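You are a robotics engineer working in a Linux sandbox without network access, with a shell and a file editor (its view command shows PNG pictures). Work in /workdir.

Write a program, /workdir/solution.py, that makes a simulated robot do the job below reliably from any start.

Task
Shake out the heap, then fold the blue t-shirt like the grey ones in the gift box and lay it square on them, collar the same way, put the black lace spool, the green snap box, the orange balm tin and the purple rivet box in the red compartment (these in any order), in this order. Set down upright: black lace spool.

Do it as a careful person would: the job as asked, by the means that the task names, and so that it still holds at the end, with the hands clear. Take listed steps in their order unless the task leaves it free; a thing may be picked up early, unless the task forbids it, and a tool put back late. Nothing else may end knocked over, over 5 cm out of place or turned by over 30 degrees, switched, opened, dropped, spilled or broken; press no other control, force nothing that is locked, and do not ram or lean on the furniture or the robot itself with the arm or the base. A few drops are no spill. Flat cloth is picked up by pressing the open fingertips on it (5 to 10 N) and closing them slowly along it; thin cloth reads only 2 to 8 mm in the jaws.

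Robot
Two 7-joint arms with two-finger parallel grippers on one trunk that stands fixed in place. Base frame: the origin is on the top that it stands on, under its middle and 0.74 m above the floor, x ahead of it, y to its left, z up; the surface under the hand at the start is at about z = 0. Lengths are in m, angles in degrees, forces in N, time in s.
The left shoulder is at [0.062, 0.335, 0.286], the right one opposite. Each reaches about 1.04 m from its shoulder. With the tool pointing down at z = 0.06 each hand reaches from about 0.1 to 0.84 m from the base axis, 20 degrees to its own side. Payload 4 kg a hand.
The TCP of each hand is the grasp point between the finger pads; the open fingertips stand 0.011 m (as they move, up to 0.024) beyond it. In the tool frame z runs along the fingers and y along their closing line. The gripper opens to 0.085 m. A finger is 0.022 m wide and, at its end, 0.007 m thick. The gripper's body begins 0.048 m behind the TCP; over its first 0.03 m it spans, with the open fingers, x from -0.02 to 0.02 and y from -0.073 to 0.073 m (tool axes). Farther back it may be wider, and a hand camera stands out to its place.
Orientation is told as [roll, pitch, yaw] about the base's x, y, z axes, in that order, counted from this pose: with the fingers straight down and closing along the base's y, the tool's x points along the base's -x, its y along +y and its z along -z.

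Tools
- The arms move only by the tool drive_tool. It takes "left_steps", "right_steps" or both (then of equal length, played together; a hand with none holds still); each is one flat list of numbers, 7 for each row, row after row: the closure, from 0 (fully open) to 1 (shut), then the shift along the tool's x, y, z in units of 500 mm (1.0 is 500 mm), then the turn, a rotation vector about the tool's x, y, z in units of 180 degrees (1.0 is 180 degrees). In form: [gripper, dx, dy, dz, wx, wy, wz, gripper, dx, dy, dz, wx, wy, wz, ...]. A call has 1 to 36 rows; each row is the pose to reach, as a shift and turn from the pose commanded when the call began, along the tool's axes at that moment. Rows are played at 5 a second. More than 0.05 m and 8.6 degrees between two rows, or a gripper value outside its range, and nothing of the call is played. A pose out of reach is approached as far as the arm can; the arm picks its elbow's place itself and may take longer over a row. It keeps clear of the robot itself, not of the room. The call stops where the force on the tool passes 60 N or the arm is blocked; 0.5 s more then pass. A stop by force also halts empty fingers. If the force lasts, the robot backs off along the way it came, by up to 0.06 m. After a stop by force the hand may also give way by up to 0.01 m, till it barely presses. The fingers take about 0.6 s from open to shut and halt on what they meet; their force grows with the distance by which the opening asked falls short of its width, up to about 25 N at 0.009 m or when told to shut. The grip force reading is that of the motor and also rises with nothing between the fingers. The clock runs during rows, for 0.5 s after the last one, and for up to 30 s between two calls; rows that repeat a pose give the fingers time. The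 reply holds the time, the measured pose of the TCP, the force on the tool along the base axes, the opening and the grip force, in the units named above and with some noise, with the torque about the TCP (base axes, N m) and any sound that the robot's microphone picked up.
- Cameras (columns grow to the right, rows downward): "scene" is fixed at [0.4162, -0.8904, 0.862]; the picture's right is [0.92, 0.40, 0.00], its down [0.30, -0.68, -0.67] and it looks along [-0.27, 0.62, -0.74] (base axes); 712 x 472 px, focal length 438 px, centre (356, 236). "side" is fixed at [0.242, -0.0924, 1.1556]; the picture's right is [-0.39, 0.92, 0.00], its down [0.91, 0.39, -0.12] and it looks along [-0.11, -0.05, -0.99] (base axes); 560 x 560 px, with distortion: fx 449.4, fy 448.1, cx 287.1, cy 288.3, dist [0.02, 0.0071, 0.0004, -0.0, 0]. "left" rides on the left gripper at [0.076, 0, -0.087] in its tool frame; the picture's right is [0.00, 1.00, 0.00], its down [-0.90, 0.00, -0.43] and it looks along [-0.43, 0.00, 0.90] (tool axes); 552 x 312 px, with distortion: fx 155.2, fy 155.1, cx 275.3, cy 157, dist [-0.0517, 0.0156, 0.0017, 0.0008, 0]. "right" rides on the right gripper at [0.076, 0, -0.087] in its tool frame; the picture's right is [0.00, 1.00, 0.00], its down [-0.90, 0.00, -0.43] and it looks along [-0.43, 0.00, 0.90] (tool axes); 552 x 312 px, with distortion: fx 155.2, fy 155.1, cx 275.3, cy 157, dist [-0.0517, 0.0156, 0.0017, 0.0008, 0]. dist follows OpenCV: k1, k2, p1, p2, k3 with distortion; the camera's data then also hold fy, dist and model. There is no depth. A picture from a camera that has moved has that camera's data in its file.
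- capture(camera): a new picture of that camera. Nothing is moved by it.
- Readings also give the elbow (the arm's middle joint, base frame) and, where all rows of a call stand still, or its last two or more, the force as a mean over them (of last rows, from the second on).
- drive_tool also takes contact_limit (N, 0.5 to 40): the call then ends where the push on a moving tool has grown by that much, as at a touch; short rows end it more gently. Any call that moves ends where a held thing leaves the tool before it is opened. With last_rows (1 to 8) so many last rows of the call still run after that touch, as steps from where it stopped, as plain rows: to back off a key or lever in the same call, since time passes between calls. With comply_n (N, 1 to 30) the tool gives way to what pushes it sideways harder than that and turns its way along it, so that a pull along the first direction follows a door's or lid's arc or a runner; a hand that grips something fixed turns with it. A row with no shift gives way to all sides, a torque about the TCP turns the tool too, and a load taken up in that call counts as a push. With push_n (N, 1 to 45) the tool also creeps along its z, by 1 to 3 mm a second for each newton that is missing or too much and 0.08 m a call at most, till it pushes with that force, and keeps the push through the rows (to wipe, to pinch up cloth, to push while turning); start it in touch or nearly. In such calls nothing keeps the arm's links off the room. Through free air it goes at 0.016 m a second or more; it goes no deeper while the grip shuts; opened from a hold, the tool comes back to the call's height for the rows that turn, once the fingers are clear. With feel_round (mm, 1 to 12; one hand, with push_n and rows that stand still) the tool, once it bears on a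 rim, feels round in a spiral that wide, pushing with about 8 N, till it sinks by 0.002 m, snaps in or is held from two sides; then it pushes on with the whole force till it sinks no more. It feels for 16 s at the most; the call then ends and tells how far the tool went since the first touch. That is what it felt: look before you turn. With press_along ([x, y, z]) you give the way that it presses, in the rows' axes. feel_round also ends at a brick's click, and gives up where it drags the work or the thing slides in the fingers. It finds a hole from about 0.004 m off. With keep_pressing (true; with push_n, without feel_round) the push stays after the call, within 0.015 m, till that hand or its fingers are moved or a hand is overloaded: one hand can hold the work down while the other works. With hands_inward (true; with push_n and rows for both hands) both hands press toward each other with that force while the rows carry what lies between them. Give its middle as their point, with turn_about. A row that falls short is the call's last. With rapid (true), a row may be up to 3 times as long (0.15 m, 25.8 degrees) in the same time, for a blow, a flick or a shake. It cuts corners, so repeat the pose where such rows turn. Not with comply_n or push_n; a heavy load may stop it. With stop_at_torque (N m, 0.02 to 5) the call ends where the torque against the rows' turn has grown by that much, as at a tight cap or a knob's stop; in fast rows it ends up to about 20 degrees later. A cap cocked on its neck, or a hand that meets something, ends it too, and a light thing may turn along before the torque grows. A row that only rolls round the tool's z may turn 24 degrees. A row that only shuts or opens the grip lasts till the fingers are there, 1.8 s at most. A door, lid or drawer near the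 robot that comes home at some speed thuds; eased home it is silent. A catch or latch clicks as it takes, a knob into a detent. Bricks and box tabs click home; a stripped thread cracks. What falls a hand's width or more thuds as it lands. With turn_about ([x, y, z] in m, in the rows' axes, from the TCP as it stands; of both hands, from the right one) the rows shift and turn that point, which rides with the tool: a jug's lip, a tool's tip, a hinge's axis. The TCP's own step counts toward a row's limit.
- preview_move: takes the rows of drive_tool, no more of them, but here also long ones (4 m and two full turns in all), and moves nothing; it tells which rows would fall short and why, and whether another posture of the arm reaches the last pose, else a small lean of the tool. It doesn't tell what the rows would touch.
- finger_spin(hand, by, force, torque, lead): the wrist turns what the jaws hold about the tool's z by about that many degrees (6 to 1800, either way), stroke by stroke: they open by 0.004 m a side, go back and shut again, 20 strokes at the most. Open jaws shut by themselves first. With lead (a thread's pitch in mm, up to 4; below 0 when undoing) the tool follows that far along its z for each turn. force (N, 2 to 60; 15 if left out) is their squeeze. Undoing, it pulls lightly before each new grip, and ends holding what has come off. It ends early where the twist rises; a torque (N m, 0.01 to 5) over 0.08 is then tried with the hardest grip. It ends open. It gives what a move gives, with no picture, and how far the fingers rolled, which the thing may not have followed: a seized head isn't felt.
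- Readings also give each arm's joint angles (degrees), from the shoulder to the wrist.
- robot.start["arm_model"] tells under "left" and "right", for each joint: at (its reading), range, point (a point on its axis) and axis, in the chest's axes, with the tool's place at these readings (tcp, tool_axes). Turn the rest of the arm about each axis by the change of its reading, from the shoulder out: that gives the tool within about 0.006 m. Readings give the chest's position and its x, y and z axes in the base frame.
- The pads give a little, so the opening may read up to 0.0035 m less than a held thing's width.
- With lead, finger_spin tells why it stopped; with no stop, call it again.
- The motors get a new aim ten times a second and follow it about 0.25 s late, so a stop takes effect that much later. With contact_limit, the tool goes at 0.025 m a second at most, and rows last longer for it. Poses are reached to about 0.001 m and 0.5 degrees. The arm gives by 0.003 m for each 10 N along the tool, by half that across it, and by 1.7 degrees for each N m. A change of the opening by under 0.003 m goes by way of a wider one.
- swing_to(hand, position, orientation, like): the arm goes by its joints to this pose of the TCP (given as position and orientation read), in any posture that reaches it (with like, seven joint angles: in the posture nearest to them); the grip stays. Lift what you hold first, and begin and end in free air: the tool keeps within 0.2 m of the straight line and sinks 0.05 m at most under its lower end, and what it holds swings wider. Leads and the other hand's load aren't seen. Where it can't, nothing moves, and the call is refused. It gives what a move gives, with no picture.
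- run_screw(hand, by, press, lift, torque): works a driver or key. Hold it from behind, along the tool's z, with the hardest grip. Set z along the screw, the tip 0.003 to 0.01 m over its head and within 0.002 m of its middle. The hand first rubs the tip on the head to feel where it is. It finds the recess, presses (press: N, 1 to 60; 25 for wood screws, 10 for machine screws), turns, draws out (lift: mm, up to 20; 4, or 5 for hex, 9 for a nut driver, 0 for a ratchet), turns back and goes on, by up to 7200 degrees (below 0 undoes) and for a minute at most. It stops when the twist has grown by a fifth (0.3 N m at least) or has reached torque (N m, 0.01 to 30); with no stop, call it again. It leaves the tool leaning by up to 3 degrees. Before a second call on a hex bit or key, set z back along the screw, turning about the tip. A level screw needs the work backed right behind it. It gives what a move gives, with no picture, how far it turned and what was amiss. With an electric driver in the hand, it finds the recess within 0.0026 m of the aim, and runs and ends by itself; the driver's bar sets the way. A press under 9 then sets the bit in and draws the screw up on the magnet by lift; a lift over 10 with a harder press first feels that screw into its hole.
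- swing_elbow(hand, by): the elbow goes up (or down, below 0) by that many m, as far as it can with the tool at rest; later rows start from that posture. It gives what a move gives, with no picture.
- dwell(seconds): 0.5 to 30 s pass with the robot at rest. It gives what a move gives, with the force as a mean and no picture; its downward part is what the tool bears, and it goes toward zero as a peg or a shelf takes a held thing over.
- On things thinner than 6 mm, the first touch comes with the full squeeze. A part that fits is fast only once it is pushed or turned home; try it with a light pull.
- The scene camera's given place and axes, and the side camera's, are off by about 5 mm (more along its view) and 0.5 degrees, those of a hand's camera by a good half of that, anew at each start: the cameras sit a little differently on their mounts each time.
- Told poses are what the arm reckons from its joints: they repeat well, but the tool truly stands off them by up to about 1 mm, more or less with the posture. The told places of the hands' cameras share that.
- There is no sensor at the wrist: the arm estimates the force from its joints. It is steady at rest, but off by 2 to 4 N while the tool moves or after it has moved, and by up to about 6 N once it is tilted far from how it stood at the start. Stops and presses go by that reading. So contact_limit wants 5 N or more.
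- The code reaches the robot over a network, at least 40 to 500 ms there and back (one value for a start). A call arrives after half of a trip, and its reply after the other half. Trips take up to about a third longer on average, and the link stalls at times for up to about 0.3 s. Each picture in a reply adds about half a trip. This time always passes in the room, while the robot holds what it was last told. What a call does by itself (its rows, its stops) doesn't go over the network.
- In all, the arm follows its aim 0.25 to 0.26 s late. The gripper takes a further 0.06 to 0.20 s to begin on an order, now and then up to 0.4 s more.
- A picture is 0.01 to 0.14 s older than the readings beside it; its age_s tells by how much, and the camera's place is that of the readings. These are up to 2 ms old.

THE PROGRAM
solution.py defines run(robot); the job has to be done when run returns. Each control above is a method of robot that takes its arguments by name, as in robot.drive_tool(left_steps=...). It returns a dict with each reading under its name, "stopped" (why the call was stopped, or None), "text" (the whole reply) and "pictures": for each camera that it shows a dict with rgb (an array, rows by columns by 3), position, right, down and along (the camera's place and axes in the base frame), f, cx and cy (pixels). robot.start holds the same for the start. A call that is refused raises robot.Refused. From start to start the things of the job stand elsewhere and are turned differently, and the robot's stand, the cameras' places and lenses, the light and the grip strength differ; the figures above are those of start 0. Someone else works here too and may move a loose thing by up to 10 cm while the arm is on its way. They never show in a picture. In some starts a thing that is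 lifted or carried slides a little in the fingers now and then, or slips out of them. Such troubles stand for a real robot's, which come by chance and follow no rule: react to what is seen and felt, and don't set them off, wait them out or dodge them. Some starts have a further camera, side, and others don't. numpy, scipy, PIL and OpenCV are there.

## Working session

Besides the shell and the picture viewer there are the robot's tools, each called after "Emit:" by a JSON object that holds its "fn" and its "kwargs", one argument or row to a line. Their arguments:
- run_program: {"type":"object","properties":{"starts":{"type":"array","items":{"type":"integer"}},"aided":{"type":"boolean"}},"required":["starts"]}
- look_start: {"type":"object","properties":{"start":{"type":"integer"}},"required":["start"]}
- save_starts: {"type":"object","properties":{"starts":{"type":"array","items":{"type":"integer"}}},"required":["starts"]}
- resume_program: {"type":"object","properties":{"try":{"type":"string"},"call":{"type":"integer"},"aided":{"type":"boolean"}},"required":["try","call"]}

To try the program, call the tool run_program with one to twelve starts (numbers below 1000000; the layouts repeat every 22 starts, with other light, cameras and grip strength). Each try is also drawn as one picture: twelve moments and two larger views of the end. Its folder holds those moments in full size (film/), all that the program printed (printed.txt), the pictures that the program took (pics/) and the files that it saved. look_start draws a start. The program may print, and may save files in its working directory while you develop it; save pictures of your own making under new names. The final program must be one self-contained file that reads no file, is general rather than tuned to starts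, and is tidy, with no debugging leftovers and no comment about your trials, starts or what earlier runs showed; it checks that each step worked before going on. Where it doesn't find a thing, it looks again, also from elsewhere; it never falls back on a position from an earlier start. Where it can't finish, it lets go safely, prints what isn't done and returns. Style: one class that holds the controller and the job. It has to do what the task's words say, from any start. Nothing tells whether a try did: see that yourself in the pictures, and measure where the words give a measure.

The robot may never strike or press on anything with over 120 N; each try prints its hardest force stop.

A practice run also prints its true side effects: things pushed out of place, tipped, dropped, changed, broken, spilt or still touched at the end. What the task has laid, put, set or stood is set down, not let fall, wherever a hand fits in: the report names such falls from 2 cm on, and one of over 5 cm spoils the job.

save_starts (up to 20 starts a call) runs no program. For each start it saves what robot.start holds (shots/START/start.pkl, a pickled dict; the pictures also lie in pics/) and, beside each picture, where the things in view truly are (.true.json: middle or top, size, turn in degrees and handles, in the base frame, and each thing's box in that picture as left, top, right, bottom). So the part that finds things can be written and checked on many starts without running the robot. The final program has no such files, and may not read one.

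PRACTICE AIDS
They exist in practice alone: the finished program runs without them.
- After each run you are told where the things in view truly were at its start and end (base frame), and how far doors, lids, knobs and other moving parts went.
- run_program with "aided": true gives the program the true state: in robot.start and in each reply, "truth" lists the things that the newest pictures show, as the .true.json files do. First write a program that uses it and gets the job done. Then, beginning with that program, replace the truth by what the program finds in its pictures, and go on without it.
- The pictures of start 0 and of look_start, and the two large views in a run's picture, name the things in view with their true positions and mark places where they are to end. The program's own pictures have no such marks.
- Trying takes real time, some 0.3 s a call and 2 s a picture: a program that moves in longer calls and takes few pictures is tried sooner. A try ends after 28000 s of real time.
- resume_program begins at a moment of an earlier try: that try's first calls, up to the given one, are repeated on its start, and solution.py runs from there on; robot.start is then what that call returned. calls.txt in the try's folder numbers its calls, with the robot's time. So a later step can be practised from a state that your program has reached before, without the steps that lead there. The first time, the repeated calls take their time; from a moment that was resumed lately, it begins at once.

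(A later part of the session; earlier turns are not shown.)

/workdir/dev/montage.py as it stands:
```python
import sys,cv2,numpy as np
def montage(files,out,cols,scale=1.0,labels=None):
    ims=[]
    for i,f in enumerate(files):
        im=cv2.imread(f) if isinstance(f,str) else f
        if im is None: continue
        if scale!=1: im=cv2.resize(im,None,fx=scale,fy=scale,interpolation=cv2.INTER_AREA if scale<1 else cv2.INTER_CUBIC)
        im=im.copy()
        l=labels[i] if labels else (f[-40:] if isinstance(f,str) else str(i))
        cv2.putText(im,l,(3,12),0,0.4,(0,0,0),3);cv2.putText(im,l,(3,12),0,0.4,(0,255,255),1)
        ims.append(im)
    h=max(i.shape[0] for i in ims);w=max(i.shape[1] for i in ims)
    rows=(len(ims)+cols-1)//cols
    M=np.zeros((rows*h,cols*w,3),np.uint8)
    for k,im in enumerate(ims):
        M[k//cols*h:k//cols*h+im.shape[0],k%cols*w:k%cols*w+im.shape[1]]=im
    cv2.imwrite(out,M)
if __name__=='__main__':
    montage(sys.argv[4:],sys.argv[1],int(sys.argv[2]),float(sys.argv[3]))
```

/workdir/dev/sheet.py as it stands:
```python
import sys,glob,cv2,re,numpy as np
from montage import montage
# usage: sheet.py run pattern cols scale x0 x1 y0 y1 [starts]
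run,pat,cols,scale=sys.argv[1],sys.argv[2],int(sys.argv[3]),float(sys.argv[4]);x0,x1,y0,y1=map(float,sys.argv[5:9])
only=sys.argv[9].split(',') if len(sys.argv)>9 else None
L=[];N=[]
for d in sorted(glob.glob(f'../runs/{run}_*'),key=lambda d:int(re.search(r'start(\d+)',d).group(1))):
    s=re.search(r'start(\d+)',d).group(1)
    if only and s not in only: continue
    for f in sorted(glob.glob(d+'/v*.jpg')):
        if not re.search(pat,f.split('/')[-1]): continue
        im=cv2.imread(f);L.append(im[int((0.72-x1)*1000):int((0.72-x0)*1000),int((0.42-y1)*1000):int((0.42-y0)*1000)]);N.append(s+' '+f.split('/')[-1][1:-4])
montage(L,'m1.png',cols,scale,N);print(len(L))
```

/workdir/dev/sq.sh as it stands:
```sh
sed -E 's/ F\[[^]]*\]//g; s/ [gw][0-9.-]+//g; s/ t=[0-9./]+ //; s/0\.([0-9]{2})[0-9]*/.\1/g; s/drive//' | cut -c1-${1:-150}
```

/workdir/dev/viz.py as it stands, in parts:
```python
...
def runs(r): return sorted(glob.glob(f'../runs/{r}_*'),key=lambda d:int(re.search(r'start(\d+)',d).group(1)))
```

View /workdir/dev/m1.png

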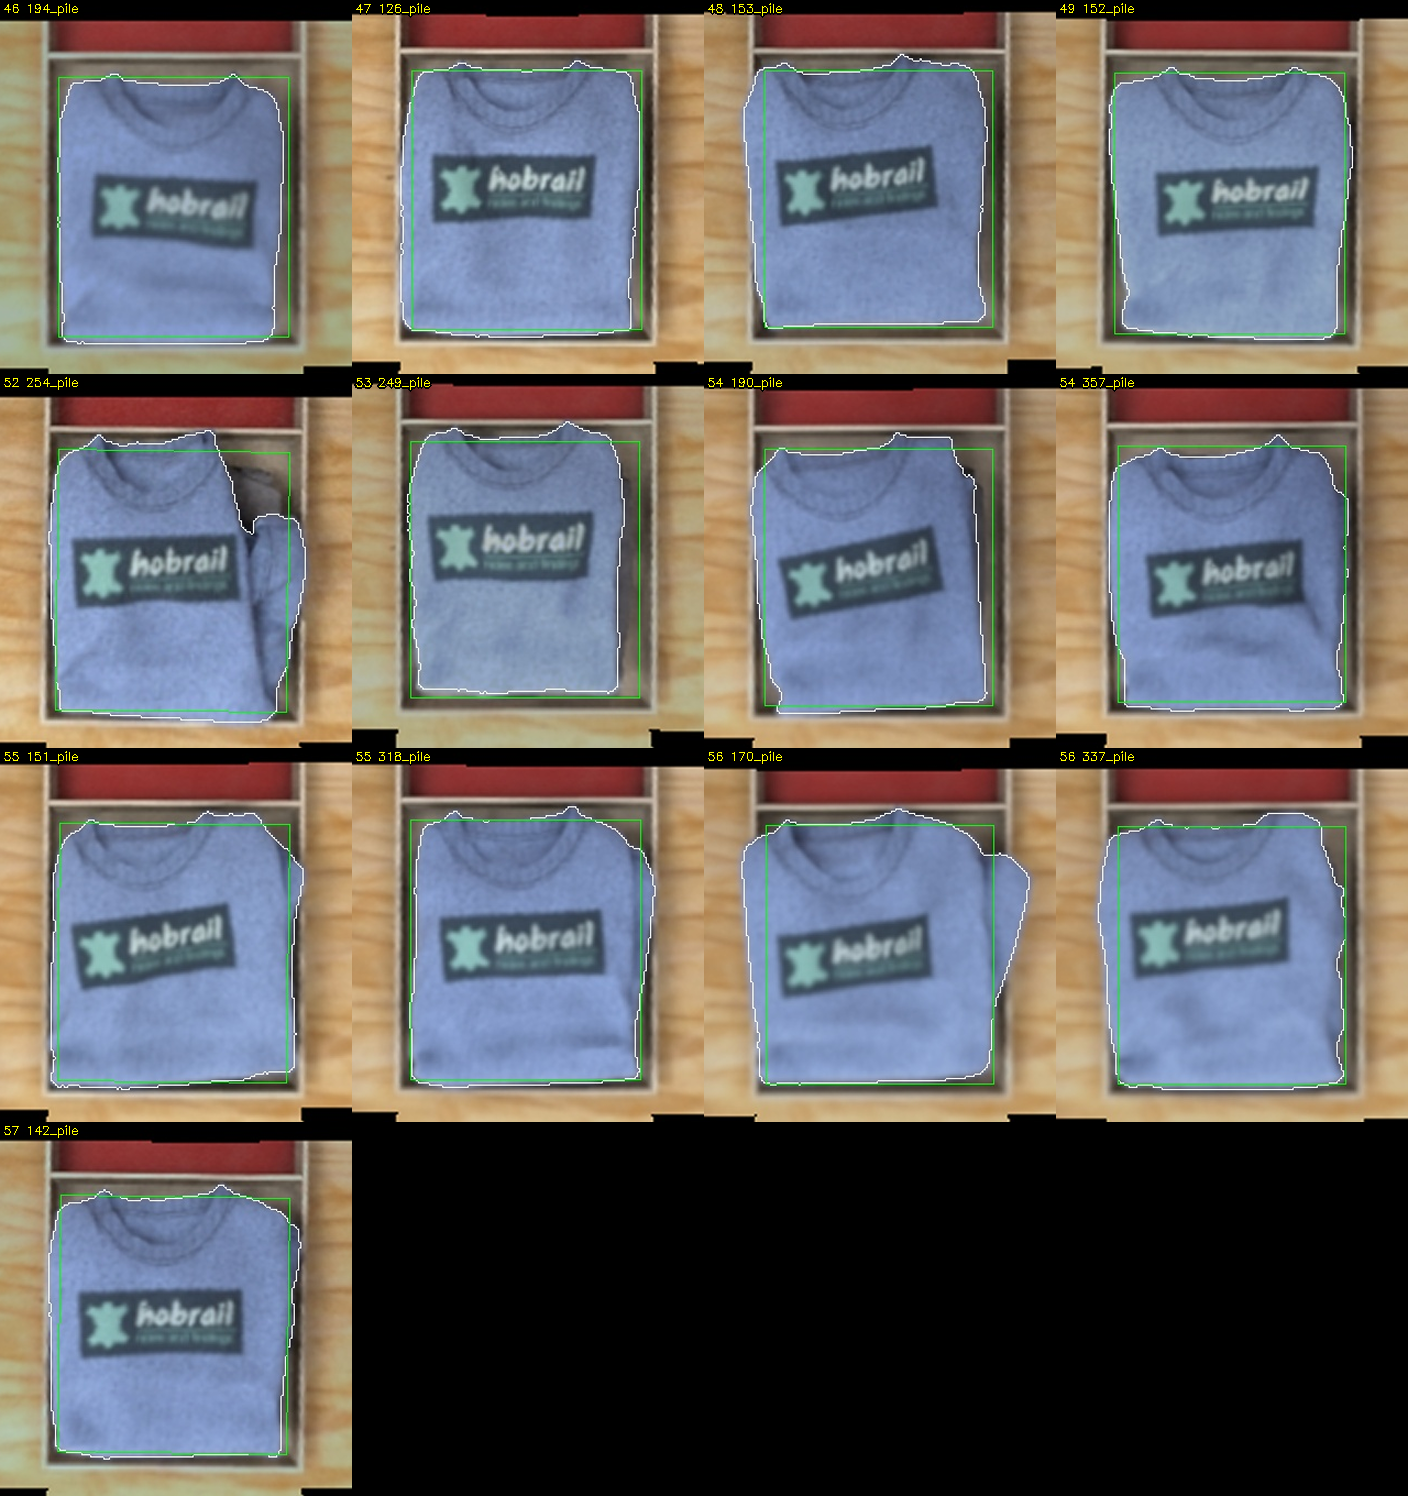

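```bash
cd /workdir/dev; cat t41.py; echo; python3 t41.py 011; python3 t41.py 010
```

```text
import sys
from viz import *
num=lambda s:[float(x) for x in re.findall(r'-?\d+\.\d+',s)]
for d in runs(sys.argv[1]):
    lines=open(d+'/log.txt').read().split('\n');s='';T=None
    for j,l in enumerate(lines):
        if re.match(r'#\d+ cap',l) and len(num(l))>=15: T=np.reshape(num(l)[:15],(-1,3));top=num(l)[-1];op=num(l)[-2]
        mm=lambda fr:(1000*C.local(T[:,:2],np.array(fr))).round().astype(int)
        if l.startswith('MIDDLE'): fr=num(l);m=mm(fr);s=f'{d[-2:]} flat open {op} hem {m[:2].tolist()} slv {m[2:4].tolist()} neck {m[4].tolist()}'
        if l.startswith('FOLDED'): s+=f' fold neck {mm(num(l)[:3])[4].tolist()} top {top}'
        if l.startswith('CARRY'): s+=' '+[x for x in lines[j:] if x.startswith('pinched')][0][8:].replace('0.00','')
        if l.startswith('PILE'): print(s.replace(', ',','),'collar',num(l)[-1])

46 flat open 0.93 hem [[-260,-177],[-250,165]] slv [[66,228],[135,-184]] neck [212,-1] fold neck [110,-9] top 0.04 [72,79] collar 0.007
47 flat open 0.9 hem [[-236,-154],[-248,162]] slv [[118,250],[143,-158]] neck [215,-1] fold neck [123,-12] top 0.042 [68,79] collar 0.011
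48 flat open 0.92 hem [[-258,-182],[-246,149]] slv [[88,180],[105,-201]] neck [209,-4] fold neck [114,-10] top 0.039 [73,75] collar 0.015
49 flat open 0.9 hem [[-259,-171],[-250,171]] slv [[73,194],[76,-229]] neck [207,-3] fold neck [103,-10] top 0.038 [71,82] collar 0.004
52 flat open 0.86 hem [[-232,-163],[-223,156]] slv [[140,156],[136,-179]] neck [212,-1] fold neck [124,-14] top 0.046 [75,87] collar 0.021
53 flat open 0.94 hem [[-265,-172],[-260,162]] slv [[139,178],[134,-228]] neck [211,-2] fold neck [121,-12] top 0.042 [76,72] collar 0.006
54 flat open 0.93 hem [[-258,-171],[-254,175]] slv [[72,201],[141,-201]] neck [208,-1] fold neck [110,-5] top 0.048 [82,82] collar 0.015
54 flat open 0.92 hem [[-258,-157],[-240,161]] slv [[145,202],[116,-223]] neck [207,0] fold neck [103,-14] top 0.037 [82,82] collar 0.007
55 flat open 0.84 hem [[-255,-162],[-237,162]] slv [[136,154],[129,-114]] neck [208,-1] fold neck [111,-17] top 0.043 [72,68] collar 0.028
55 flat open 0.89 hem [[-242,-178],[-260,156]] slv [[79,169],[78,-196]] neck [207,-2] fold neck [111,-14] top 0.04 [75,68] collar 0.014
56 flat open 0.83 hem [[-228,-154],[-225,146]] slv [[141,162],[138,-178]] neck [211,0] fold neck [116,-20] top 0.045 [8,76] collar 0.035
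56 flat open 0.91 hem [[-258,-161],[-238,142]] slv [[121,165],[108,-251]] neck [208,4] fold neck [113,1] top 0.052 [76,76] collar 0.013
57 flat open 0.96 hem [[-247,-172],[-260,146]] slv [[72,226],[108,-255]] neck [210,-2] fold neck [111,-10] top 0.042 [68,76] collar 0.014
34 flat open 0.92 hem [[-238,-161],[-232,163]] slv [[114,254],[139,-165]] neck [215,-5] fold neck [119,-7] top 0.041 [8,76] collar 0.002
35 flat open 0.92 hem [[-236,-161],[-259,152]] slv [[92,242],[100,-237]] neck [211,-2] fold neck [113,2] top 0.045 [77,77] collar 0.023
35 flat open 0.88 hem [[-262,-154],[-217,155]] slv [[135,143],[111,-262]] neck [209,-3] fold neck [118,4] top 0.048 [47,84] [77,77] collar 0.001
36 flat open 0.95 hem [[-238,-173],[-242,156]] slv [[130,244],[111,-214]] neck [213,-12] fold neck [110,-31] top 0.042 [81,81] collar 0.027
36 flat open 0.89 hem [[-249,-180],[-230,160]] slv [[83,195],[83,-211]] neck [210,-12] fold neck [109,-31] top 0.037 [76,81] collar 0.006
37 flat open 0.89 hem [[-250,-165],[-235,161]] slv [[102,190],[90,-185]] neck [216,3] fold neck [115,5] top 0.045 [59,88] collar 0.004
38 flat open 0.92 hem [[-247,-179],[-245,159]] slv [[102,164],[97,-179]] neck [209,0] fold neck [104,1] top 0.032 [48,88] collar 0.034
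38 flat open 0.88 hem [[-243,-158],[-232,168]] slv [[128,178],[139,-187]] neck [212,3] fold neck [116,7] top 0.041 [72,75] collar 0.014
39 flat open 0.9 hem [[-244,-159],[-264,149]] slv [[104,262],[150,-150]] neck [213,2] fold neck [112,7] top 0.042 [77,84] collar 0.021
40 flat open 0.86 hem [[-265,-157],[-229,162]] slv [[143,181],[120,-149]] neck [212,2] fold neck [124,0] top 0.043 [71,8] collar 0.003
41 flat open 0.93 hem [[-259,-147],[-237,166]] slv [[112,256],[109,-259]] neck [211,3] fold neck [109,-1] top 0.047 [69,81] collar 0.009
42 flat open 0.86 hem [[-236,-146],[-255,164]] slv [[124,173],[142,-130]] neck [212,2] fold neck [119,4] top 0.042 [76,87] collar 0.019
42 flat open 0.81 hem [[-203,-166],[-229,157]] slv [[147,202],[69,-159]] neck [211,0] fold neck [109,-1] top 0.05 [76,81] collar 0.005
43 flat open 0.93 hem [[-264,-161],[-241,163]] slv [[115,191],[112,-267]] neck [212,-5] fold neck [118,-1] top 0.032 [51,68] collar 0.003
44 flat open 0.87 hem [[-260,-160],[-209,146]] slv [[162,134],[122,-203]] neck [212,-18] fold neck [115,-14] top 0.044 [73,81] collar 0.02
45 flat open 0.9 hem [[-250,-181],[-230,162]] slv [[89,166],[86,-184]] neck [212,-6] fold neck [117,-5] top 0.038 [73,77] collar 0.0
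```

```bash
cd /workdir/dev; cat t29.py | head -40; python3 t29.py 011 | head -30
```

```text
import sys
from viz import *
ims=[]
for d in runs(sys.argv[1]):
    L=[l for l in open(d+'/log.txt') if l.startswith('TRUTH')]
    if not L: continue
    T=eval(L[-1][6:])
    if not T: continue
    b=[t for t in T if t['name']=='blue t-shirt'][0];G=sorted([t for t in T if 'grey' in t['name']],key=lambda t:-t['centre'][2]);g=G[0]
    fr=np.array([*g['centre'][:2],g['yaw']+90]);mm=lambda p:(1000*C.local(np.array(p)[...,:2],fr)).round().astype(int).tolist()
    print(d[-2:],[t['size'][:2] for t in G],'top',b['top_z'],'corners',mm(b['corners']),'neck',mm(b['neck']),'own',mm(b['own_corners']),'mid',mm(b['centre']))
46 [[0.215, 0.244], [0.215, 0.244]] top 0.086 corners [[105, -93], [113, 90], [-113, 93], [-114, -88]] neck [113, -1] own [[98, 37], [87, -42], [26, 42], [15, -52]] mid [-11, 2]
47 [[0.215, 0.244], [0.215, 0.244]] top 0.086 corners [[118, -97], [119, 99], [-109, 100], [-109, -90]] neck [126, 6] own [[101, 68], [86, -54], [56, 25], [60, 62]] mid [-3, 8]
48 [[0.215, 0.244], [0.215, 0.244]] top 0.087 corners [[-105, -94], [121, -90], [111, 112], [-110, 95]] neck [122, 31] own [[115, 81], [99, -49], [65, 39], [40, -18]] mid [5, 10]
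49 [[0.215, 0.244], [0.215, 0.244]] top 0.081 corners [[116, -86], [108, 100], [-107, 88], [-114, -94]] neck [116, -3] own [[115, 61], [95, -65], [51, 45], [37, -37]] mid [-3, -2]
50 [[0.215, 0.244], [0.215, 0.244]] top 0.102 corners [[251, 520], [398, 582], [195, 718], [100, 670]] neck [185, 654] own [[355, 624], [250, 669], [189, 701], [219, 583]] mid [216, 621]
51 [[0.215, 0.244], [0.215, 0.244]] top 0.023 corners [[77, 254], [501, 312], [404, 699], [63, 643]] neck [300, 222] own [[73, 653], [398, 688], [446, 304], [111, 263]] mid [267, 432]
52 [[0.215, 0.244], [0.215, 0.244]] top 0.09 corners [[142, -37], [111, 106], [-112, 97], [-115, -97]] neck [131, 20] own [[77, 37], [58, -75], [74, -34], [58, 35]] mid [-9, 8]
53 [[0.215, 0.244], [0.215, 0.244]] top 0.088 corners [[-104, -83], [129, -80], [131, 93], [-101, 98]] neck [130, 11] own [[104, 45], [71, -15], [69, 19], [22, -49]] mid [4, 7]
54 [[0.215, 0.244], [0.215, 0.244]] top 0.08 corners [[-119, -100], [106, -92], [105, 99], [-112, 93]] neck [112, 9] own [[114, 81], [74, -42], [35, 46], [13, -35]] mid [-12, 2]
55 [[0.215, 0.244], [0.215, 0.244]] top 0.084 corners [[-114, -97], [91, -110], [116, 91], [-110, 98]] neck [122, 11] own [[80, 19], [102, -79], [11, 40], [11, -32]] mid [-10, -2]
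56 [[0.215, 0.244], [0.215, 0.244]] top 0.084 corners [[-107, -100], [117, -84], [113, 117], [-108, 101]] neck [124, 14] own [[98, 93], [71, -73], [18, 17], [46, -22]] mid [-2, 8]
57 [[0.215, 0.244], [0.215, 0.244]] top 0.085 corners [[90, -116], [110, 103], [-106, 102], [-111, -92]] neck [119, 11] own [[103, 71], [101, -97], [46, 21], [26, -26]] mid [-4, 3]
```

```bash
cd /workdir/dev; cat > t44.py <<'E'
import sys
from viz import *
num=lambda s:[float(x) for x in re.findall(r'-?\d+\.?\d*',s)]
A={1:[],-1:[]}
for d in runs(sys.argv[1]):
    last={}
    for l in open(d+'/log.txt'):
        if l.startswith('SIDE'):
            v=num(l);last[int(v[0])]=[int(x) for x in v[1:]]
        if l.startswith('FOLDED'):
            print(d[-2:],'far',last[1][::-3][::-1],'near',last[-1][::-3][::-1])
            for s in A: A[s].append(last[s][::-1][:17][::-1])
for s in A: print(s,np.median(A[s],0))
E
python3 t44.py 011; python3 sheet.py 011 'flat' 5 0.55 0.1 0.72 -0.46 0.16
```

```text
46 far [3, 4, 3, 2, 0, -2, -9] near [0, -1, 0, 1, -1, -3, -9]
47 far [3, 5, 8, 9, 5, 4, 0] near [-2, 3, 7, 10, 4, 14, -19]
48 far [9, 13, 13, 12, 8, 0, -7] near [0, -2, 0, 1, -3, -8, -27]
49 far [-3, 0, 2, 0, -1, -6, -16] near [6, 2, 3, 2, 0, -1, -7]
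50 far [13, 12, 15, 14, 9, 0, -12] near [-6, -6, -6, -6, -6, -5, -9]
52 far [7, 13, 8, -7, -18, -37, -59] near [-6, -1, -2, -2, -3, -4, -8]
53 far [-1, -1, 0, 2, -1, -3, -3] near [0, 0, -2, -3, -7, -8, -15]
54 far [-8, -2, 0, 1, 0, 0, -3] near [4, 8, 8, 4, 0, -4, -8]
54 far [-3, 3, 5, 4, 1, -2, -5] near [4, 11, 9, 6, 4, 0, -13]
55 far [9, 16, 16, 15, 11, 0] near [2, 9, 13, 13, 7, 0, -15]
55 far [0, 3, 5, 4, 1, -2, -9] near [6, 6, 8, 12, 9, 1, -12]
56 far [0, 13, 12, 11, 2, 5, -20] near [8, 6, 14, 12, 6, -1, -15]
56 far [6, 10, 13, 6, 0, -9, -16] near [-3, 8, 8, 10, 5, 2, -4]
57 far [6, 10, 9, 7, 4, 0, -10] near [-5, 0, 5, 6, 4, -2, -10]
1 [ 7.   7.   8.   7.5  8.   6.5  6.   5.   4.   2.5  1.   0.   0.  -1.
 -1.5 -4.5 -9. ]
-1 [  2.    2.5   4.5   5.5   6.    6.    5.    5.    4.    3.    2.    0.
  -1.   -1.5  -5.   -7.  -11. ]
14
```

View /workdir/dev/m1.png

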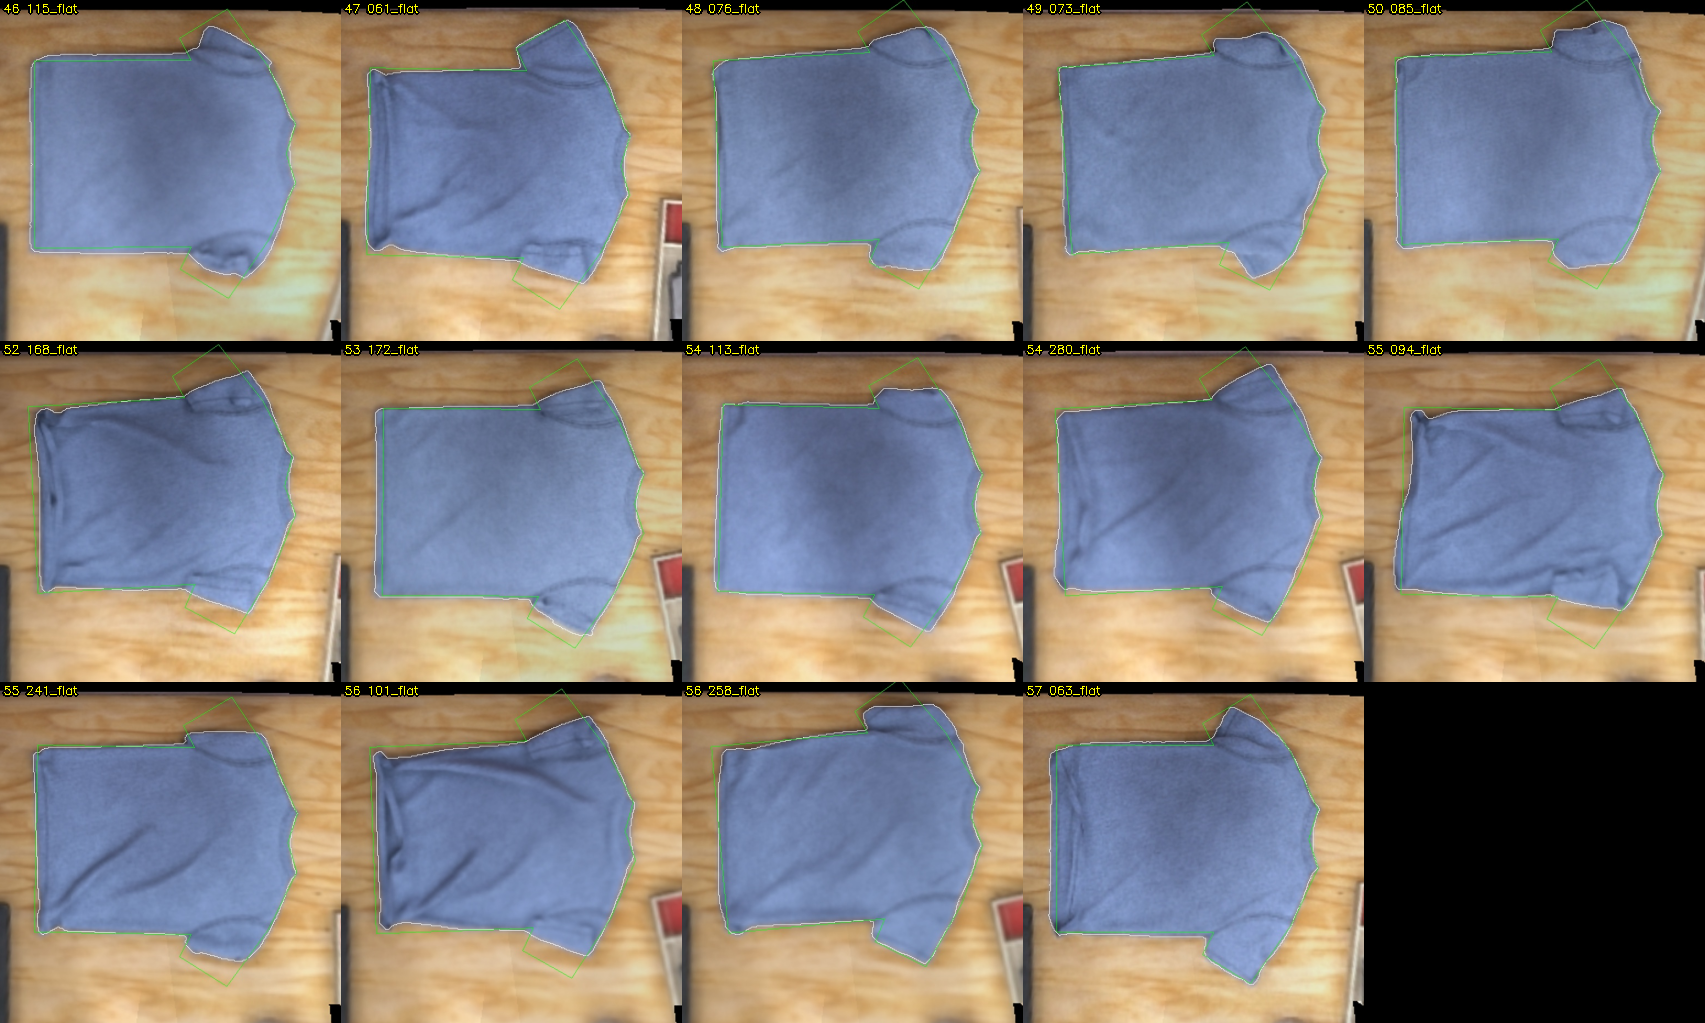

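```bash
cd /workdir/dev; for r in 010 011; do for d in $(ls -d ../runs/${r}_* | sort -V); do echo -n "${d##*start}: "; grep -hE '^(STATE|MIDDLE|NEAT)' $d/log.txt | awk '/^STATE/{s="m"$4" o"$6" c"$10} /^MIDDLE/{t=s" s"$NF} /^NEAT/{printf "%s -> %s | ", t, $2; t=""} END{print ""}'; done; done; python3 sheet.py 010 pile 6 0.8 0.16 0.5 -0.72 -0.4
```

```text
34: m0.078 o0.977 c0.021 s0.004 -> 0.674 | 
35: m0.113 o1.023 c0.015 s0.003 -> 0.979 | m0.109 o0.985 c0.012 s0.004 -> 0.77 | 
36: m0.102 o1.004 c0.015 s0.004 -> 1.133 | m0.085 o0.941 c0.017 s0.003 -> 0.715 | 
37: m0.105 o0.974 c0.021 s0.005 -> 0.575 | 
38: m0.092 o0.983 c0.019 s0.005 -> 1.413 | m0.106 o0.94 c0.021 s0.003 -> 0.759 | 
39: m0.097 o0.989 c0.013 s0.004 -> 0.885 | 
40: m0.116 o0.94 c0.013 s0.003 -> 0.752 | 
41: m0.067 o0.998 c0.015 s0.002 -> 0.566 | 
42: m0.112 o0.944 c0.019 s0.002 -> 1.159 | m0.081 o0.897 c0.014 s0.004 -> 0.669 | 
43: m0.085 o1.011 c0.007 s0.003 -> 0.482 | 
44: m0.096 o0.93 c0.023 s0.003 -> 0.854 | 
45: m0.095 o0.968 c0.019 s0.003 -> 0.641 | 
46: m0.143 o1.025 c0.004 s0.003 -> 0.509 | 
47: m0.08 o0.98 c0.016 s0.003 -> 0.521 | 
48: m0.1 o0.998 c0.015 s0.003 -> 0.669 | 
49: m0.091 o0.981 c0.006 s0.003 -> 0.458 | 
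50: m0.097 o1.004 c0.008 s0.002 -> inf | 
51: m0.111 o0.971 c0.003 s0.011 -> inf | m0.131 o0.991 c0.008 s0.008 -> inf | 
52:  -> inf | m0.081 o0.935 c0.008 s0.003 -> 0.885 | 
53: m0.119 o1.01 c0.005 s0.005 -> 0.795 | 
54: m0.108 o0.996 c0.004 s0.002 -> 1.037 | m0.104 o0.973 c0.018 s0.003 -> 0.835 | 
55: m0.119 o0.92 c0.018 s0.005 -> 1.167 | m0.075 o0.958 c0.01 s0.002 -> 0.767 | 
56: m0.121 o0.911 c0.018 s0.004 -> 1.457 | m0.097 o0.99 c0.026 s0.003 -> 0.747 | 
57: m0.103 o1.033 c0.007 s0.003 -> 0.74 | 
16
```

View /workdir/dev/m1.png

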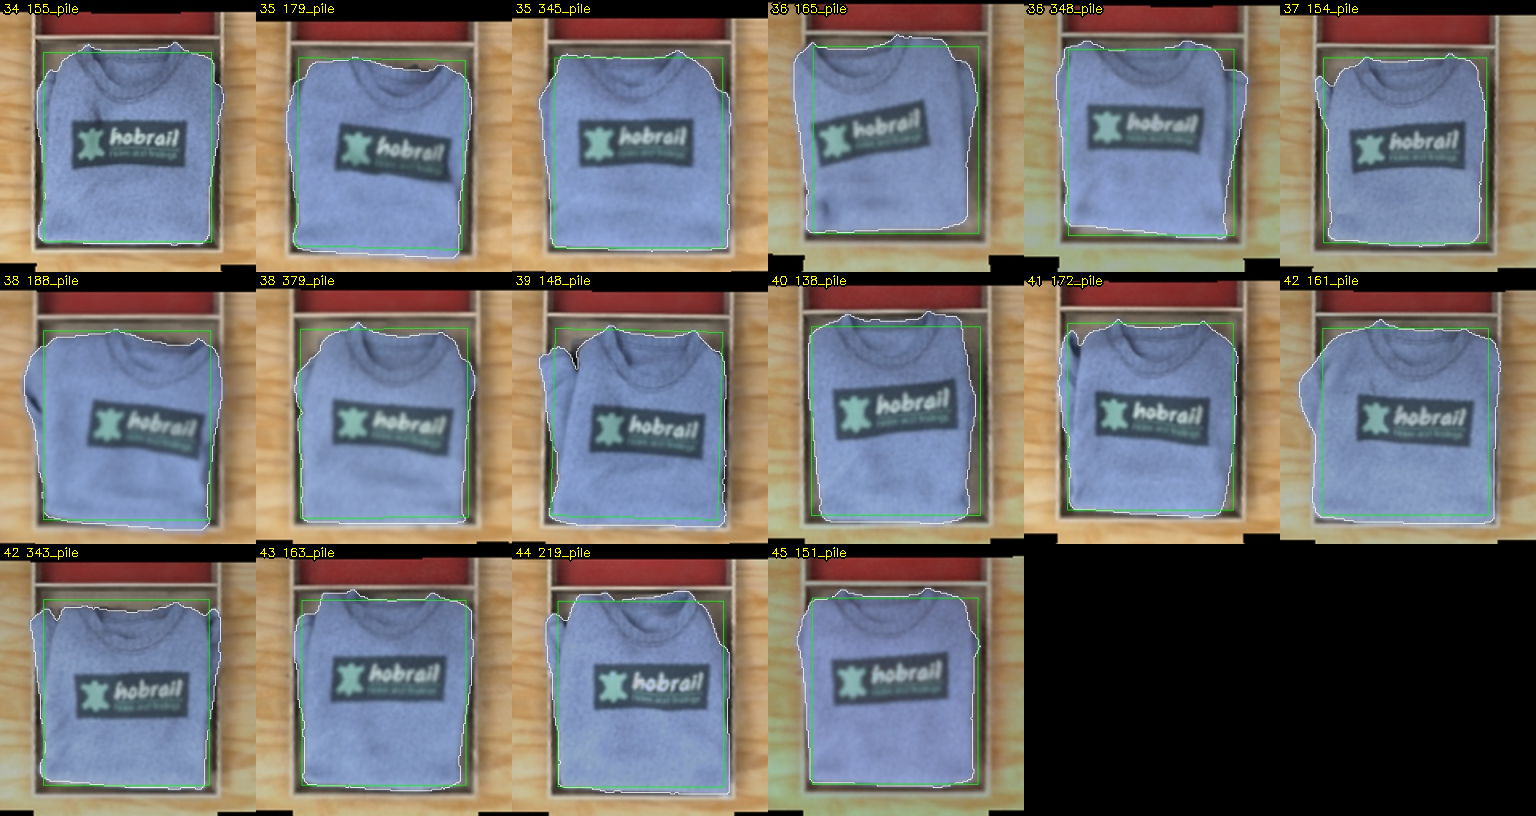

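```bash
cd /workdir/dev; n=$(grep -n REFUSED ../runs/011_start50/log.txt | head -1 | cut -d: -f1); sed -n "$((n-18)),$((n+4))p" ../runs/011_start50/log.txt | sh sq.sh 200; cat t42.py; python3 t42.py 011 | head -40
```

```text
#84 cap left [[.26, .08, .00], [.59, .09, .01], [.64, -.27, .00], [.27, -.28, .00]] [.46, -.37, .00] .92 .03
#85 cap right [[.26, .08, .00], [.59, .09, .01], [.64, -.27, .00], [.27, -.28, .00]] [.46, -.37, .00] .92 .03
STATE 4 misfit .09 open 1.004 up False missing .00 [.45, -.15, -88.082, 174.048, 1.246]
MIDDLE [.45, -.15, -88.056, 0.0, 1.0] .00
SIDE 1 [85, 85, 87, 86, 84, 82, 83, 83, 81, 82, 82, 86, 115, 115, 121, 127, 120, 102, 22]
#86  | l [.60 .08 .11] [-88 0 0] q[29 49 11 67 -8 65 69] | r [.60 -.29 .12] [92 0 -10] q[-7 47 -30 78 35 66 61] 
#87  | l [.60 .08 .04] [-88 0 0] q[29 54 9 71 -9 56 70] | r [.60 -.29 .04] [92 0 -10] q[-6 53 -27 82 38 57 57] 
#88  | l [.60 .08 .02] [-88 0 0] q[29 56 10 71 -10 54 71] | r [.60 -.29 .02] [92 0 -10] q[-6 55 -26 82 39 55 56] 
#89  | l [.59 .08 .02] [-88 0 0] q[30 54 10 75 -10 51 70] | r [.59 -.29 .02] [92 0 -10] q[-6 53 -26 86 39 53 54] 
pinched [.00, .00]
#90  | l [.44 .07 .03] [-88 45 2] q[88 56 44 133 -15 -21 37] | r [.50 -.29 .03] [92 30 1] q[38 46 46 137 48 -36 31] 
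#91  | l [.41 .07 .12] [-88 45 1] q[102 43 60 136 -14 -7 43] | r [.47 -.29 .12] [92 30 1] q[38 22 42 138 67 -15 19] 
#92  | l [.44 .02 .39] [0 0 0] q[72 37 76 59 -37 107 -12] | r [.33 -.27 .41] [0 0 0] q[87 32 125 91 153 -107 -146] 
#93 swing | l [.44 .02 .39] [0 0 0] q[50 26 20 58 -9 98 -32] 
   TEXT left hand out of reach, approached as far as the arm can: row 1
#94 swing | l [.44 .01 .39] [0 0 0] q[40 25 2 57 -1 98 -38] 
#95 swing | r [.33 -.27 .41] [0 0 0] q[118 12 125 91 170 -96 -174] 
   TEXT right hand out of reach, approached as far as the arm can: row 1
REFUSED swing_to it found no way there; nothing moved
#96 cap left [[.26, .08, .00], [.46, .08, .01], [.60, -.26, .00], [.27, -.28, .00]] [.46, -.37, .00] .76 .04
#97 cap right [[.26, .08, .00], [.46, .08, .01], [.60, -.26, .00], [.27, -.28, .00]] [.46, -.37, .00] .76 .04
SIDE 1 [13, 13, 12, 12, 12, 12, 13, 13, 11, 12, 10, 26, 35, 51, 67, 54, 12, -5, -8]
#98  | l [.41 .33 .40] [0 0 0] q[10 6 12 83 -1 91 2] 
from viz import *
L=[];N=[]
for s,n in ((51,108),(51,122),(51,138),(51,152),(51,220),(49,0)):
    d=f'../runs/011_start{s}'
    if not n: n=int(glob.glob(d+'/v*flat.jpg')[0].split('/')[-1][1:4])
    c=[c for c in caps(d) if c[0]==n][0];p=load(c[2]);u,v=C.project(p,[0.43,-0.33,0]).astype(int)
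    L.append(cv2.resize(p['rgb'][max(v-75,0):v+75,u-40:u+40,::-1],None,fx=3,fy=3,interpolation=cv2.INTER_CUBIC));N.append(f'{s} {n}')
montage(L,'m1.png',6,1.0,N)
import collections
G=collections.defaultdict(list)
for d in runs('010')+runs('011'):
    if d.endswith('50'): continue
    for l in open(d+'/log.txt'):
        for h,p,o,q in re.findall(r'\| ([lr]) \[([^]]*)\] \[([^]]*)\][^|]*? q\[([^]]*)\]',l):
            p,o,q=(np.array(v.split(),float) for v in (p,o,q))
            if q[5]<16 or abs(q[4])>80: G[(h,round(p[0]/0.15),round(p[1]/0.2),round(p[2]/.4),round(o[1]/40),round(o[2]/40))].append([*p*100,*o,q[4],q[5]])
for k,v in sorted(G.items()):
    v=np.array(v);print(k[0],len(v),np.median(v[:,:6],0).round().astype(int),'q5',int(v[:,6].min()),int(v[:,6].max()),'q6',int(v[:,7].min()),int(v[:,7].max()))
l 1 [ 34 -14   4   0  27  -7] q5 -6 -6 q6 15 15
l 37 [  36    9    3 -176   10   -2] q5 -11 76 q6 -12 15
l 6 [  36    9    3 -178   25   -2] q5 56 65 q6 -22 -14
l 9 [  36   10    3 -177   10   -2] q5 -5 69 q6 -12 12
l 1 [  38    8    3 -175   20   -1] q5 78 78 q6 -3 -3
l 58 [ 44   7   8 -88  45   1] q5 -41 57 q6 -27 2
l 1 [62  8  3  0 20 -9] q5 2 2 q6 14 14
r 2 [ 18 -59  31   0   0   0] q5 161 170 q6 -83 -70
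r 8 [ 20 -11   3  30   0   0] q5 15 33 q6 10 15
r 21 [19 -9  3 48  0  0] q5 13 28 q6 10 15
r 5 [ 34 -51   6 -12 -39   8] q5 155 161 q6 -88 -80
r 1 [ 33 -51  14   0   0   0] q5 137 137 q6 -57 -57
r 3 [ 35 -62  23   0   0   0] q5 142 145 q6 -77 -73
r 17 [ 33 -32   3  94   0   0] q5 -29 23 q6 10 15
r 45 [ 29 -17   3  14   0   0] q5 -13 42 q6 8 15
r 1 [ 36 -25   3  74  38 -35] q5 -20 -20 q6 5 5
r 2 [ 43 -85  11  -1   0   0] q5 127 128 q6 -86 -78
r 1 [ 43 -84  23   0   0   0] q5 131 131 q6 -97 -97
r 1 [ 52 -60   7 -90   0   0] q5 -81 -81 q6 96 96
r 2 [ 38 -51  23   0   0   0] q5 145 145 q6 -73 -73
r 10 [ 46 -31   8  89  19   0] q5 -18 8 q6 -7 13
r 16 [ 48 -30  13  90  25   1] q5 -48 54 q6 -22 5
r 1 [ 42 -50  40   0   0   0] q5 154 154 q6 -99 -99
r 30 [ 41 -27   4  90  10   0] q5 -19 60 q6 -13 14
r 3 [ 43 -19   3  71  17  47] q5 76 84 q6 -26 -16
r 1 [ 38 -25   4  78  25 -24] q5 -15 -15 q6 1 1
r 26 [ 49 -29   4  93  25   2] q5 -28 52 q6 -28 7
r 1 [ 68 -20   3 162  29  -9] q5 48 48 q6 15 15
```

```bash
cd /workdir/dev; cat fake.py; cat t6.py; cat t37.py; cat viz.py; cat t40.py
```

```text
"""A stand-in robot without physics, to catch plain errors and unreachable poses before a real try."""
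import sys,pickle,numpy as np,math
sys.path.insert(0,'/workdir')
import solution as S
from scipy.spatial.transform import Rotation as Rot
from geo import load
class Fake:
    class Refused(Exception): pass
    def __init__(s,pics=()):
        s.start=pickle.load(open('/workdir/shots/0/start.pkl','rb'));s.r=dict(s.start);s.r['text']='';s.pics=list(pics);s.j=S.Job(s);s.worst=[];s.w=0.004
    def R(s,h): return Rot.from_euler('xyz',s.r[h+'_orientation'],degrees=True).as_matrix()*[-1,1,-1]
    def drive_tool(s,**a):
        st={h:(np.array(s.r[h+'_position']),s.R(h),np.reshape(a[h+'_steps'],(-1,7))) for h in S.HANDS if h+'_steps' in a}
        n={len(v[2]) for v in st.values()};assert len(n)==1;n=n.pop();assert 1<=n<=36
        k=3 if a.get('rapid') else 1;warn=set()
        for i in range(n):
            for h,(p,R,rows) in st.items():
                P=p+R@rows[i,1:4]*0.5;RR=R@Rot.from_rotvec(rows[i,4:]*math.pi).as_matrix()
                assert np.linalg.norm(P-s.r[h+'_position'])<=0.05*k+1e-6 and Rot.from_matrix(RR.T@s.R(h)).magnitude()<=math.radians(8.6*k) and 0<=rows[i,0]<=1,(h,i)
                s.r[h+'_position']=P.tolist();s.r[h+'_orientation']=Rot.from_matrix(RR*[-1,1,-1]).as_euler('xyz',degrees=True).tolist()
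                s.r[h+'_gripper_width']=max(s.w,0.085*(1-rows[i,0]))
            s.j.now=s.r;ps={h:s.j.measured(h) for h in S.HANDS};ok=True
            for h in st:
                q=s.j.posture(h,ps[h])
                if q is None: warn.add(h+' out of reach');ok=False;continue
                s.r[h+'_joint angles']=q.tolist()
                if q[3]>145 or abs(q[5])>117 or abs(q[6])>172: warn.add(h+' limit '+('q4' if q[3]>145 else 'q6' if abs(q[5])>117 else 'q7'))
                w=s.j.skeleton(h,ps[h])[2]
                if w[0]>0.645 or w[2]>0.92 or (ps[h][:3]+S.tool_axes(ps[h])@[0.1,0,-0.09])[0]>0.7: warn.add(h+' room')
            if ok and s.j.arm_gap(ps)<0.025: warn.add('gap%d:%d'%(i,1000*s.j.arm_gap(ps)))
        s.r['time']+=n/5+0.8
        if warn: print('WARN t=%.1f'%s.r['time'],warn,{h:ps[h].round(2).tolist() for h in st})
        return dict(s.r)
    def swing_to(s,hand,position,orientation,like=None):
        s.r[hand+'_position']=position;s.r[hand+'_orientation']=orientation;return dict(s.r)
    def swing_elbow(s,hand,by): return dict(s.r)
    def dwell(s,seconds): return dict(s.r)
    def capture(s,camera):
        p=s.start['pictures'][camera]
        if camera in S.HANDS and s.pics:
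            p=load(s.pics.pop(0))
        return {**s.r,'pictures':{camera:p}}
from fake import *
import os,time,pickle,traceback
from scipy import ndimage
boxes=list(pickle.load(open('boxes.pkl','rb')).values())
os.chdir('tmp');f=Fake()
def fresh(box=boxes[0]):
    j=S.Dev(f);j.now=dict(f.r);j.grip={h:0. for h in S.HANDS};j.swing('left', j.reach('left',(0.44,0.04),0.42,0.0));j.swing('right', j.reach('right',(0.35,-0.27),0.42,0.0))
    j.box=np.array(box,float);j.box_size=np.array([0.08,0.25]);j.pile=np.array([*S.placed([-0.183,0],j.box),box[2]]);j.pile_size=np.array([0.234,0.208])
    j.tray=S.inside(S.MAP_XY,(0.02,0.31,0.15,0.22));j.room=S.CELL*ndimage.distance_transform_edt(~(j.tray|S.hull_mask(j.box_walls())))
    o=j.pinch
    def pinch(p,*a,**k):
        if V: print('  pinch',{h:v.round(2).tolist() for h,v in p.items()})
        return o(p,*a,**k)
    j.pinch=pinch;j.show=lambda *a,**k:None;j.snap=j.show
    on=j.note
    def note(*a):
        if not str(a[0]).startswith(('#','pinched','   TEXT')): print('  ',*a)
    j.note=note
    return j
A=lambda j:{h:v.round(2).tolist() for h,v in j.aim.items()}
rect=lambda lie,u0,u1:S.filled([S.placed(np.array([[u0,-.098+.036*-u0],[u0,.098-.036*-u0],[u1,.103],[u1,-.103]]),lie)])>0
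V=True
what=sys.argv[1]
if 'f' in what:
  for d in ([0,0,0],[0.02,-0.02,4],[-0.02,-0.02,-4]):
    lie=S.FLAT+[*d,0,0];print(lie)
    for s in (1,-1):
        j=fresh();j.survey=lambda z:(None,rect(lie,-0.255,0.22));t=time.time();j.fold_side(S.filled(S.layers(lie))>0,lie,s);print(A(j),round(time.time()-t,1))
    if 1:
        j=fresh();j.survey=lambda z:(None,rect(lie,-0.015,0.22));j.fold_in_half(rect(lie,-0.255,0.22),lie);print(A(j))
if 'c' in what:
  V=False
  for d in ([0,0,0],[0.02,-0.02,5],[-0.02,-0.02,-5],[-0.02,0.02,5],[0.02,0.02,-5]):
   for dl in ([0,0,0,0,0],[0.03,0.03,6,0,0],[-0.03,-0.03,-6,0,0]):
    box=S.BOX_AT_HAND+d;f.w=0.006
    lie=S.FLAT+dl;m=rect(lie,-0.015,0.22)
    j=fresh(box);t=time.time();j.note=lambda *a:None;print(np.round(box,2),dl,j.carry_to_pile(m,0.033,True),round(time.time()-t,1))
if 'b' in what:
  for box in boxes[::int(sys.argv[2])]:
    j=fresh(box);home=j.box;f.w=0.003;t=f.r['time']
    def fb(v): j.look_from(j.box[:2]-(0.04,0),0.34)
    j.find_box=fb;j.picture=lambda h:None
    j.slide_box(S.BOX_AT_HAND,True);j.look_from(S.placed([0.05,0],j.pile),0.3);j.slide_box(home,False);print(np.round(box,2),f.r['time']-t)
if 'd' in what:
  for box in [S.BOX_AT_HAND]:
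    j=fresh(box);P=lambda u,v:S.placed([u,v],j.pile);print(np.round(box,2))
    for e,g,inw in (((-0.05,0),(-0.112,0),0),((0,0.08),(0,0.1),-90),((0,-0.08),(0,-0.1),90),((0.09,0),(0.112,0),180)):
        j.move({'left':j.rest('left')});j.look_from(P(0.07,0),0.32);j.draw_edge(P(*e),P(*g),j.pile[2]+inw,0.);print('    ->',A(j)['right'])
if 'i' in what:
  for box,spool in zip(boxes[::int(sys.argv[2])],([0.055,0.185,0,0],[0.45,-0.1,30,90],[0.4,-0.3,170,90],[0.35,0.05,-100,90],[0.45,-0.2,0,180],[0.3,-0.58,80,90],[0.2,0.1,10,90])):
    j=fresh(box);f.w=0.038;print(np.round(box,2),spool)
    true={n:np.array([x,0.185,0,0.]) for n,x in zip(S.THINGS,(0.271,0.199,0.127,0.055))};true[S.SPOOL]=np.array(spool,float)
    S.find_thing=lambda pic,n,fl:true[n].copy()
    j.find_box=lambda:None;j.picture=lambda h:None
    oc=j.carry
    def carry(n,tip):
        a=j.aim['right'].round(2).tolist();oc(n,tip);true[n]=j.stands[n].copy();print('   carry',n[:6],tip,a,true[n].round(2))
    j.carry=carry;j.note=lambda *a:None;t=f.r['time']
    try: j.pack_things()
    except Exception: traceback.print_exc()
    print('  time',f.r['time']-t)
import sys;sys.argv=['x','']
exec(open('t6.py').read())
for d in ([0,0,0],[0.025,-0.02,5],[-0.015,-0.02,-4]):
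  lie=S.FLAT+[*d,0,0];print(lie)
  for s in (1,-1):
    j=fresh();sl=S.filled([S.placed(np.array([[.17,.05],[.097,.155],[.01,.1],[.03,.05]])*[1,s],lie)])>0
    Q=[rect(lie,-0.255,0.22)|sl,rect(lie,-0.255,0.22)]
    def sv(z): j.picture=lambda h:None;S.mosaic=lambda *a:None;j.overview(0);return None,Q.pop(0)
    j.survey=sv;orl=j.release
    def rl(h,*a): print('   rel',{k:j.aim[k].round(2).tolist() for k in h});orl(h,*a)
    j.release=rl;j.note=lambda *a:None;j.fold_side(S.filled(S.layers(lie))>0,lie,s)
for hl,hr in ((0,0),(-180,0),(0,-180)):
    j=fresh();j.swing('left',j.reach('left',(0.58,0.08),0.02,hl*0.8));j.swing('right',j.reach('right',(0.28,0.08),0.02,hr*0.5));j.jaws(S.HANDS,1.0)
    o=f.drive_tool
    def dt(**a): print(len(a['left_steps'])//7,end=' ');return o(**a)
    f.drive_tool=dt;print(j.spread({'left':hl,'right':hr},0.,0.304,0.457,np.array([0.423,-0.435]),np.array([0.43,0.077])));f.drive_tool=o
import core as C, numpy as np, cv2, re, glob
from geo import load
from montage import montage
def draw(view,mask=None,points=(),lines=(),crop=(0.1,0.72,-0.5,0.3),truth=()):
    im = cv2.resize(np.clip(view[..., ::-1], 0, 255).astype(np.uint8), None, fx=2, fy=2, interpolation=cv2.INTER_CUBIC)
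    px = lambda p: ((np.asarray(p)[..., :2] - C.MAP_ORIGIN) / C.CELL * 2 + 0.5)[..., ::-1].round().astype(np.int32)
    if mask is not None:
        cs, _ = cv2.findContours(cv2.resize(mask.astype(np.uint8), None, fx=2, fy=2, interpolation=cv2.INTER_NEAREST), cv2.RETR_LIST, cv2.CHAIN_APPROX_NONE)
        cv2.drawContours(im, cs, -1, (255, 255, 255), 1)
    for i,l in enumerate(lines): cv2.polylines(im, [px(l)], True, [(0, 255, 0),(0,200,255),(255,0,255)][i%3], 2)
    for i, p in enumerate(points): cv2.circle(im, tuple(int(v) for v in px(p)), 7, [(0, 0, 255), (0, 255, 255), (255, 0, 255), (0, 255, 0)][i % 4], -1)
    for n,p in zip('HHSSN',truth): cv2.putText(im,n,tuple(int(v) for v in px(p)+[-8,8]),0,0.8,(0,0,0),2)
    im=im[::-1,::-1];x0,x1,y0,y1=crop
    return im[int((0.72-x1)*1000):int((0.72-x0)*1000),int((0.42-y1)*1000):int((0.42-y0)*1000)].copy()
def caps(d):
    """(call number, camera, file, truth) of each capture"""
    files=[f for f in sorted(glob.glob(d+'/pics/*.png')) if not f.split('/')[-1].startswith('000')]
    out=[]
    L=[l for l in open(d+'/log.txt') if re.match(r'#\d+ cap',l)]
    for l,f in zip(L,files[-len(L):]):
        v=[float(x) for x in re.findall(r'-?\d+\.\d+',l)]
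        out.append((int(l.split()[0][1:]),l.split()[2],f,np.reshape(v[:15],(-1,3))))
    return out
def runs(r): return sorted(glob.glob(f'../runs/{r}_*'),key=lambda d:int(re.search(r'start(\d+)',d).group(1)))
import sys
from viz import *
from scipy import ndimage
def sides(mask,frame,size):
    c=C.local(C.MAP_XY[mask],frame)
    e=np.array([C.extent(c,1,u,0.002) for u in np.linspace(-0.46,0.46,47)*size[0]])*[-1,1]
    f=-np.array([C.extent(c,0,v,0.002)[0] for v in np.linspace(-0.4,0.4,41)*size[1]])
    m=np.median(e,0)
    return m.sum(),*(e.max(0)-m),f.max()-np.median(f)
for r in sys.argv[1].split(','):
  for d in runs(r):
    cs=caps(d);lines=open(d+'/log.txt').read().split('\n');usual=C.wood_colour(load([c for c in cs if c[1]=='right'][0][2]))
    for f in sorted(glob.glob(d+'/v*pile.jpg')):
        n=int(f.split('/')[-1][1:4]);p=load([c for c in cs if c[0]==n][0][2]);p['opening']=0.085
        k=[j for j,l in enumerate(lines) if l.startswith(f'#{n} ')][0]
        view=C.mosaic([C.balanced(p,usual)],C.PILE_HEIGHT+0.018)
        mask=ndimage.binary_fill_holes(C.largest_part(ndimage.binary_opening(C.coloured(view,'blue'))))
        fr,size,jut=C.squared(mask,0.)
        print(r,d[-2:],n,'size',(size*1000).round(),'jut',round(jut*1000),'turn',fr[2],'median w, juts',(1000*np.array(sides(mask,fr,size))).round(),'fill',round(mask.sum()*C.CELL**2/np.prod(cv2.minAreaRect(C.MAP_XY[mask].astype(np.float32))[1]),2),[l for l in lines[k:] if l.startswith('PILE')][0].split('edges')[1])
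```

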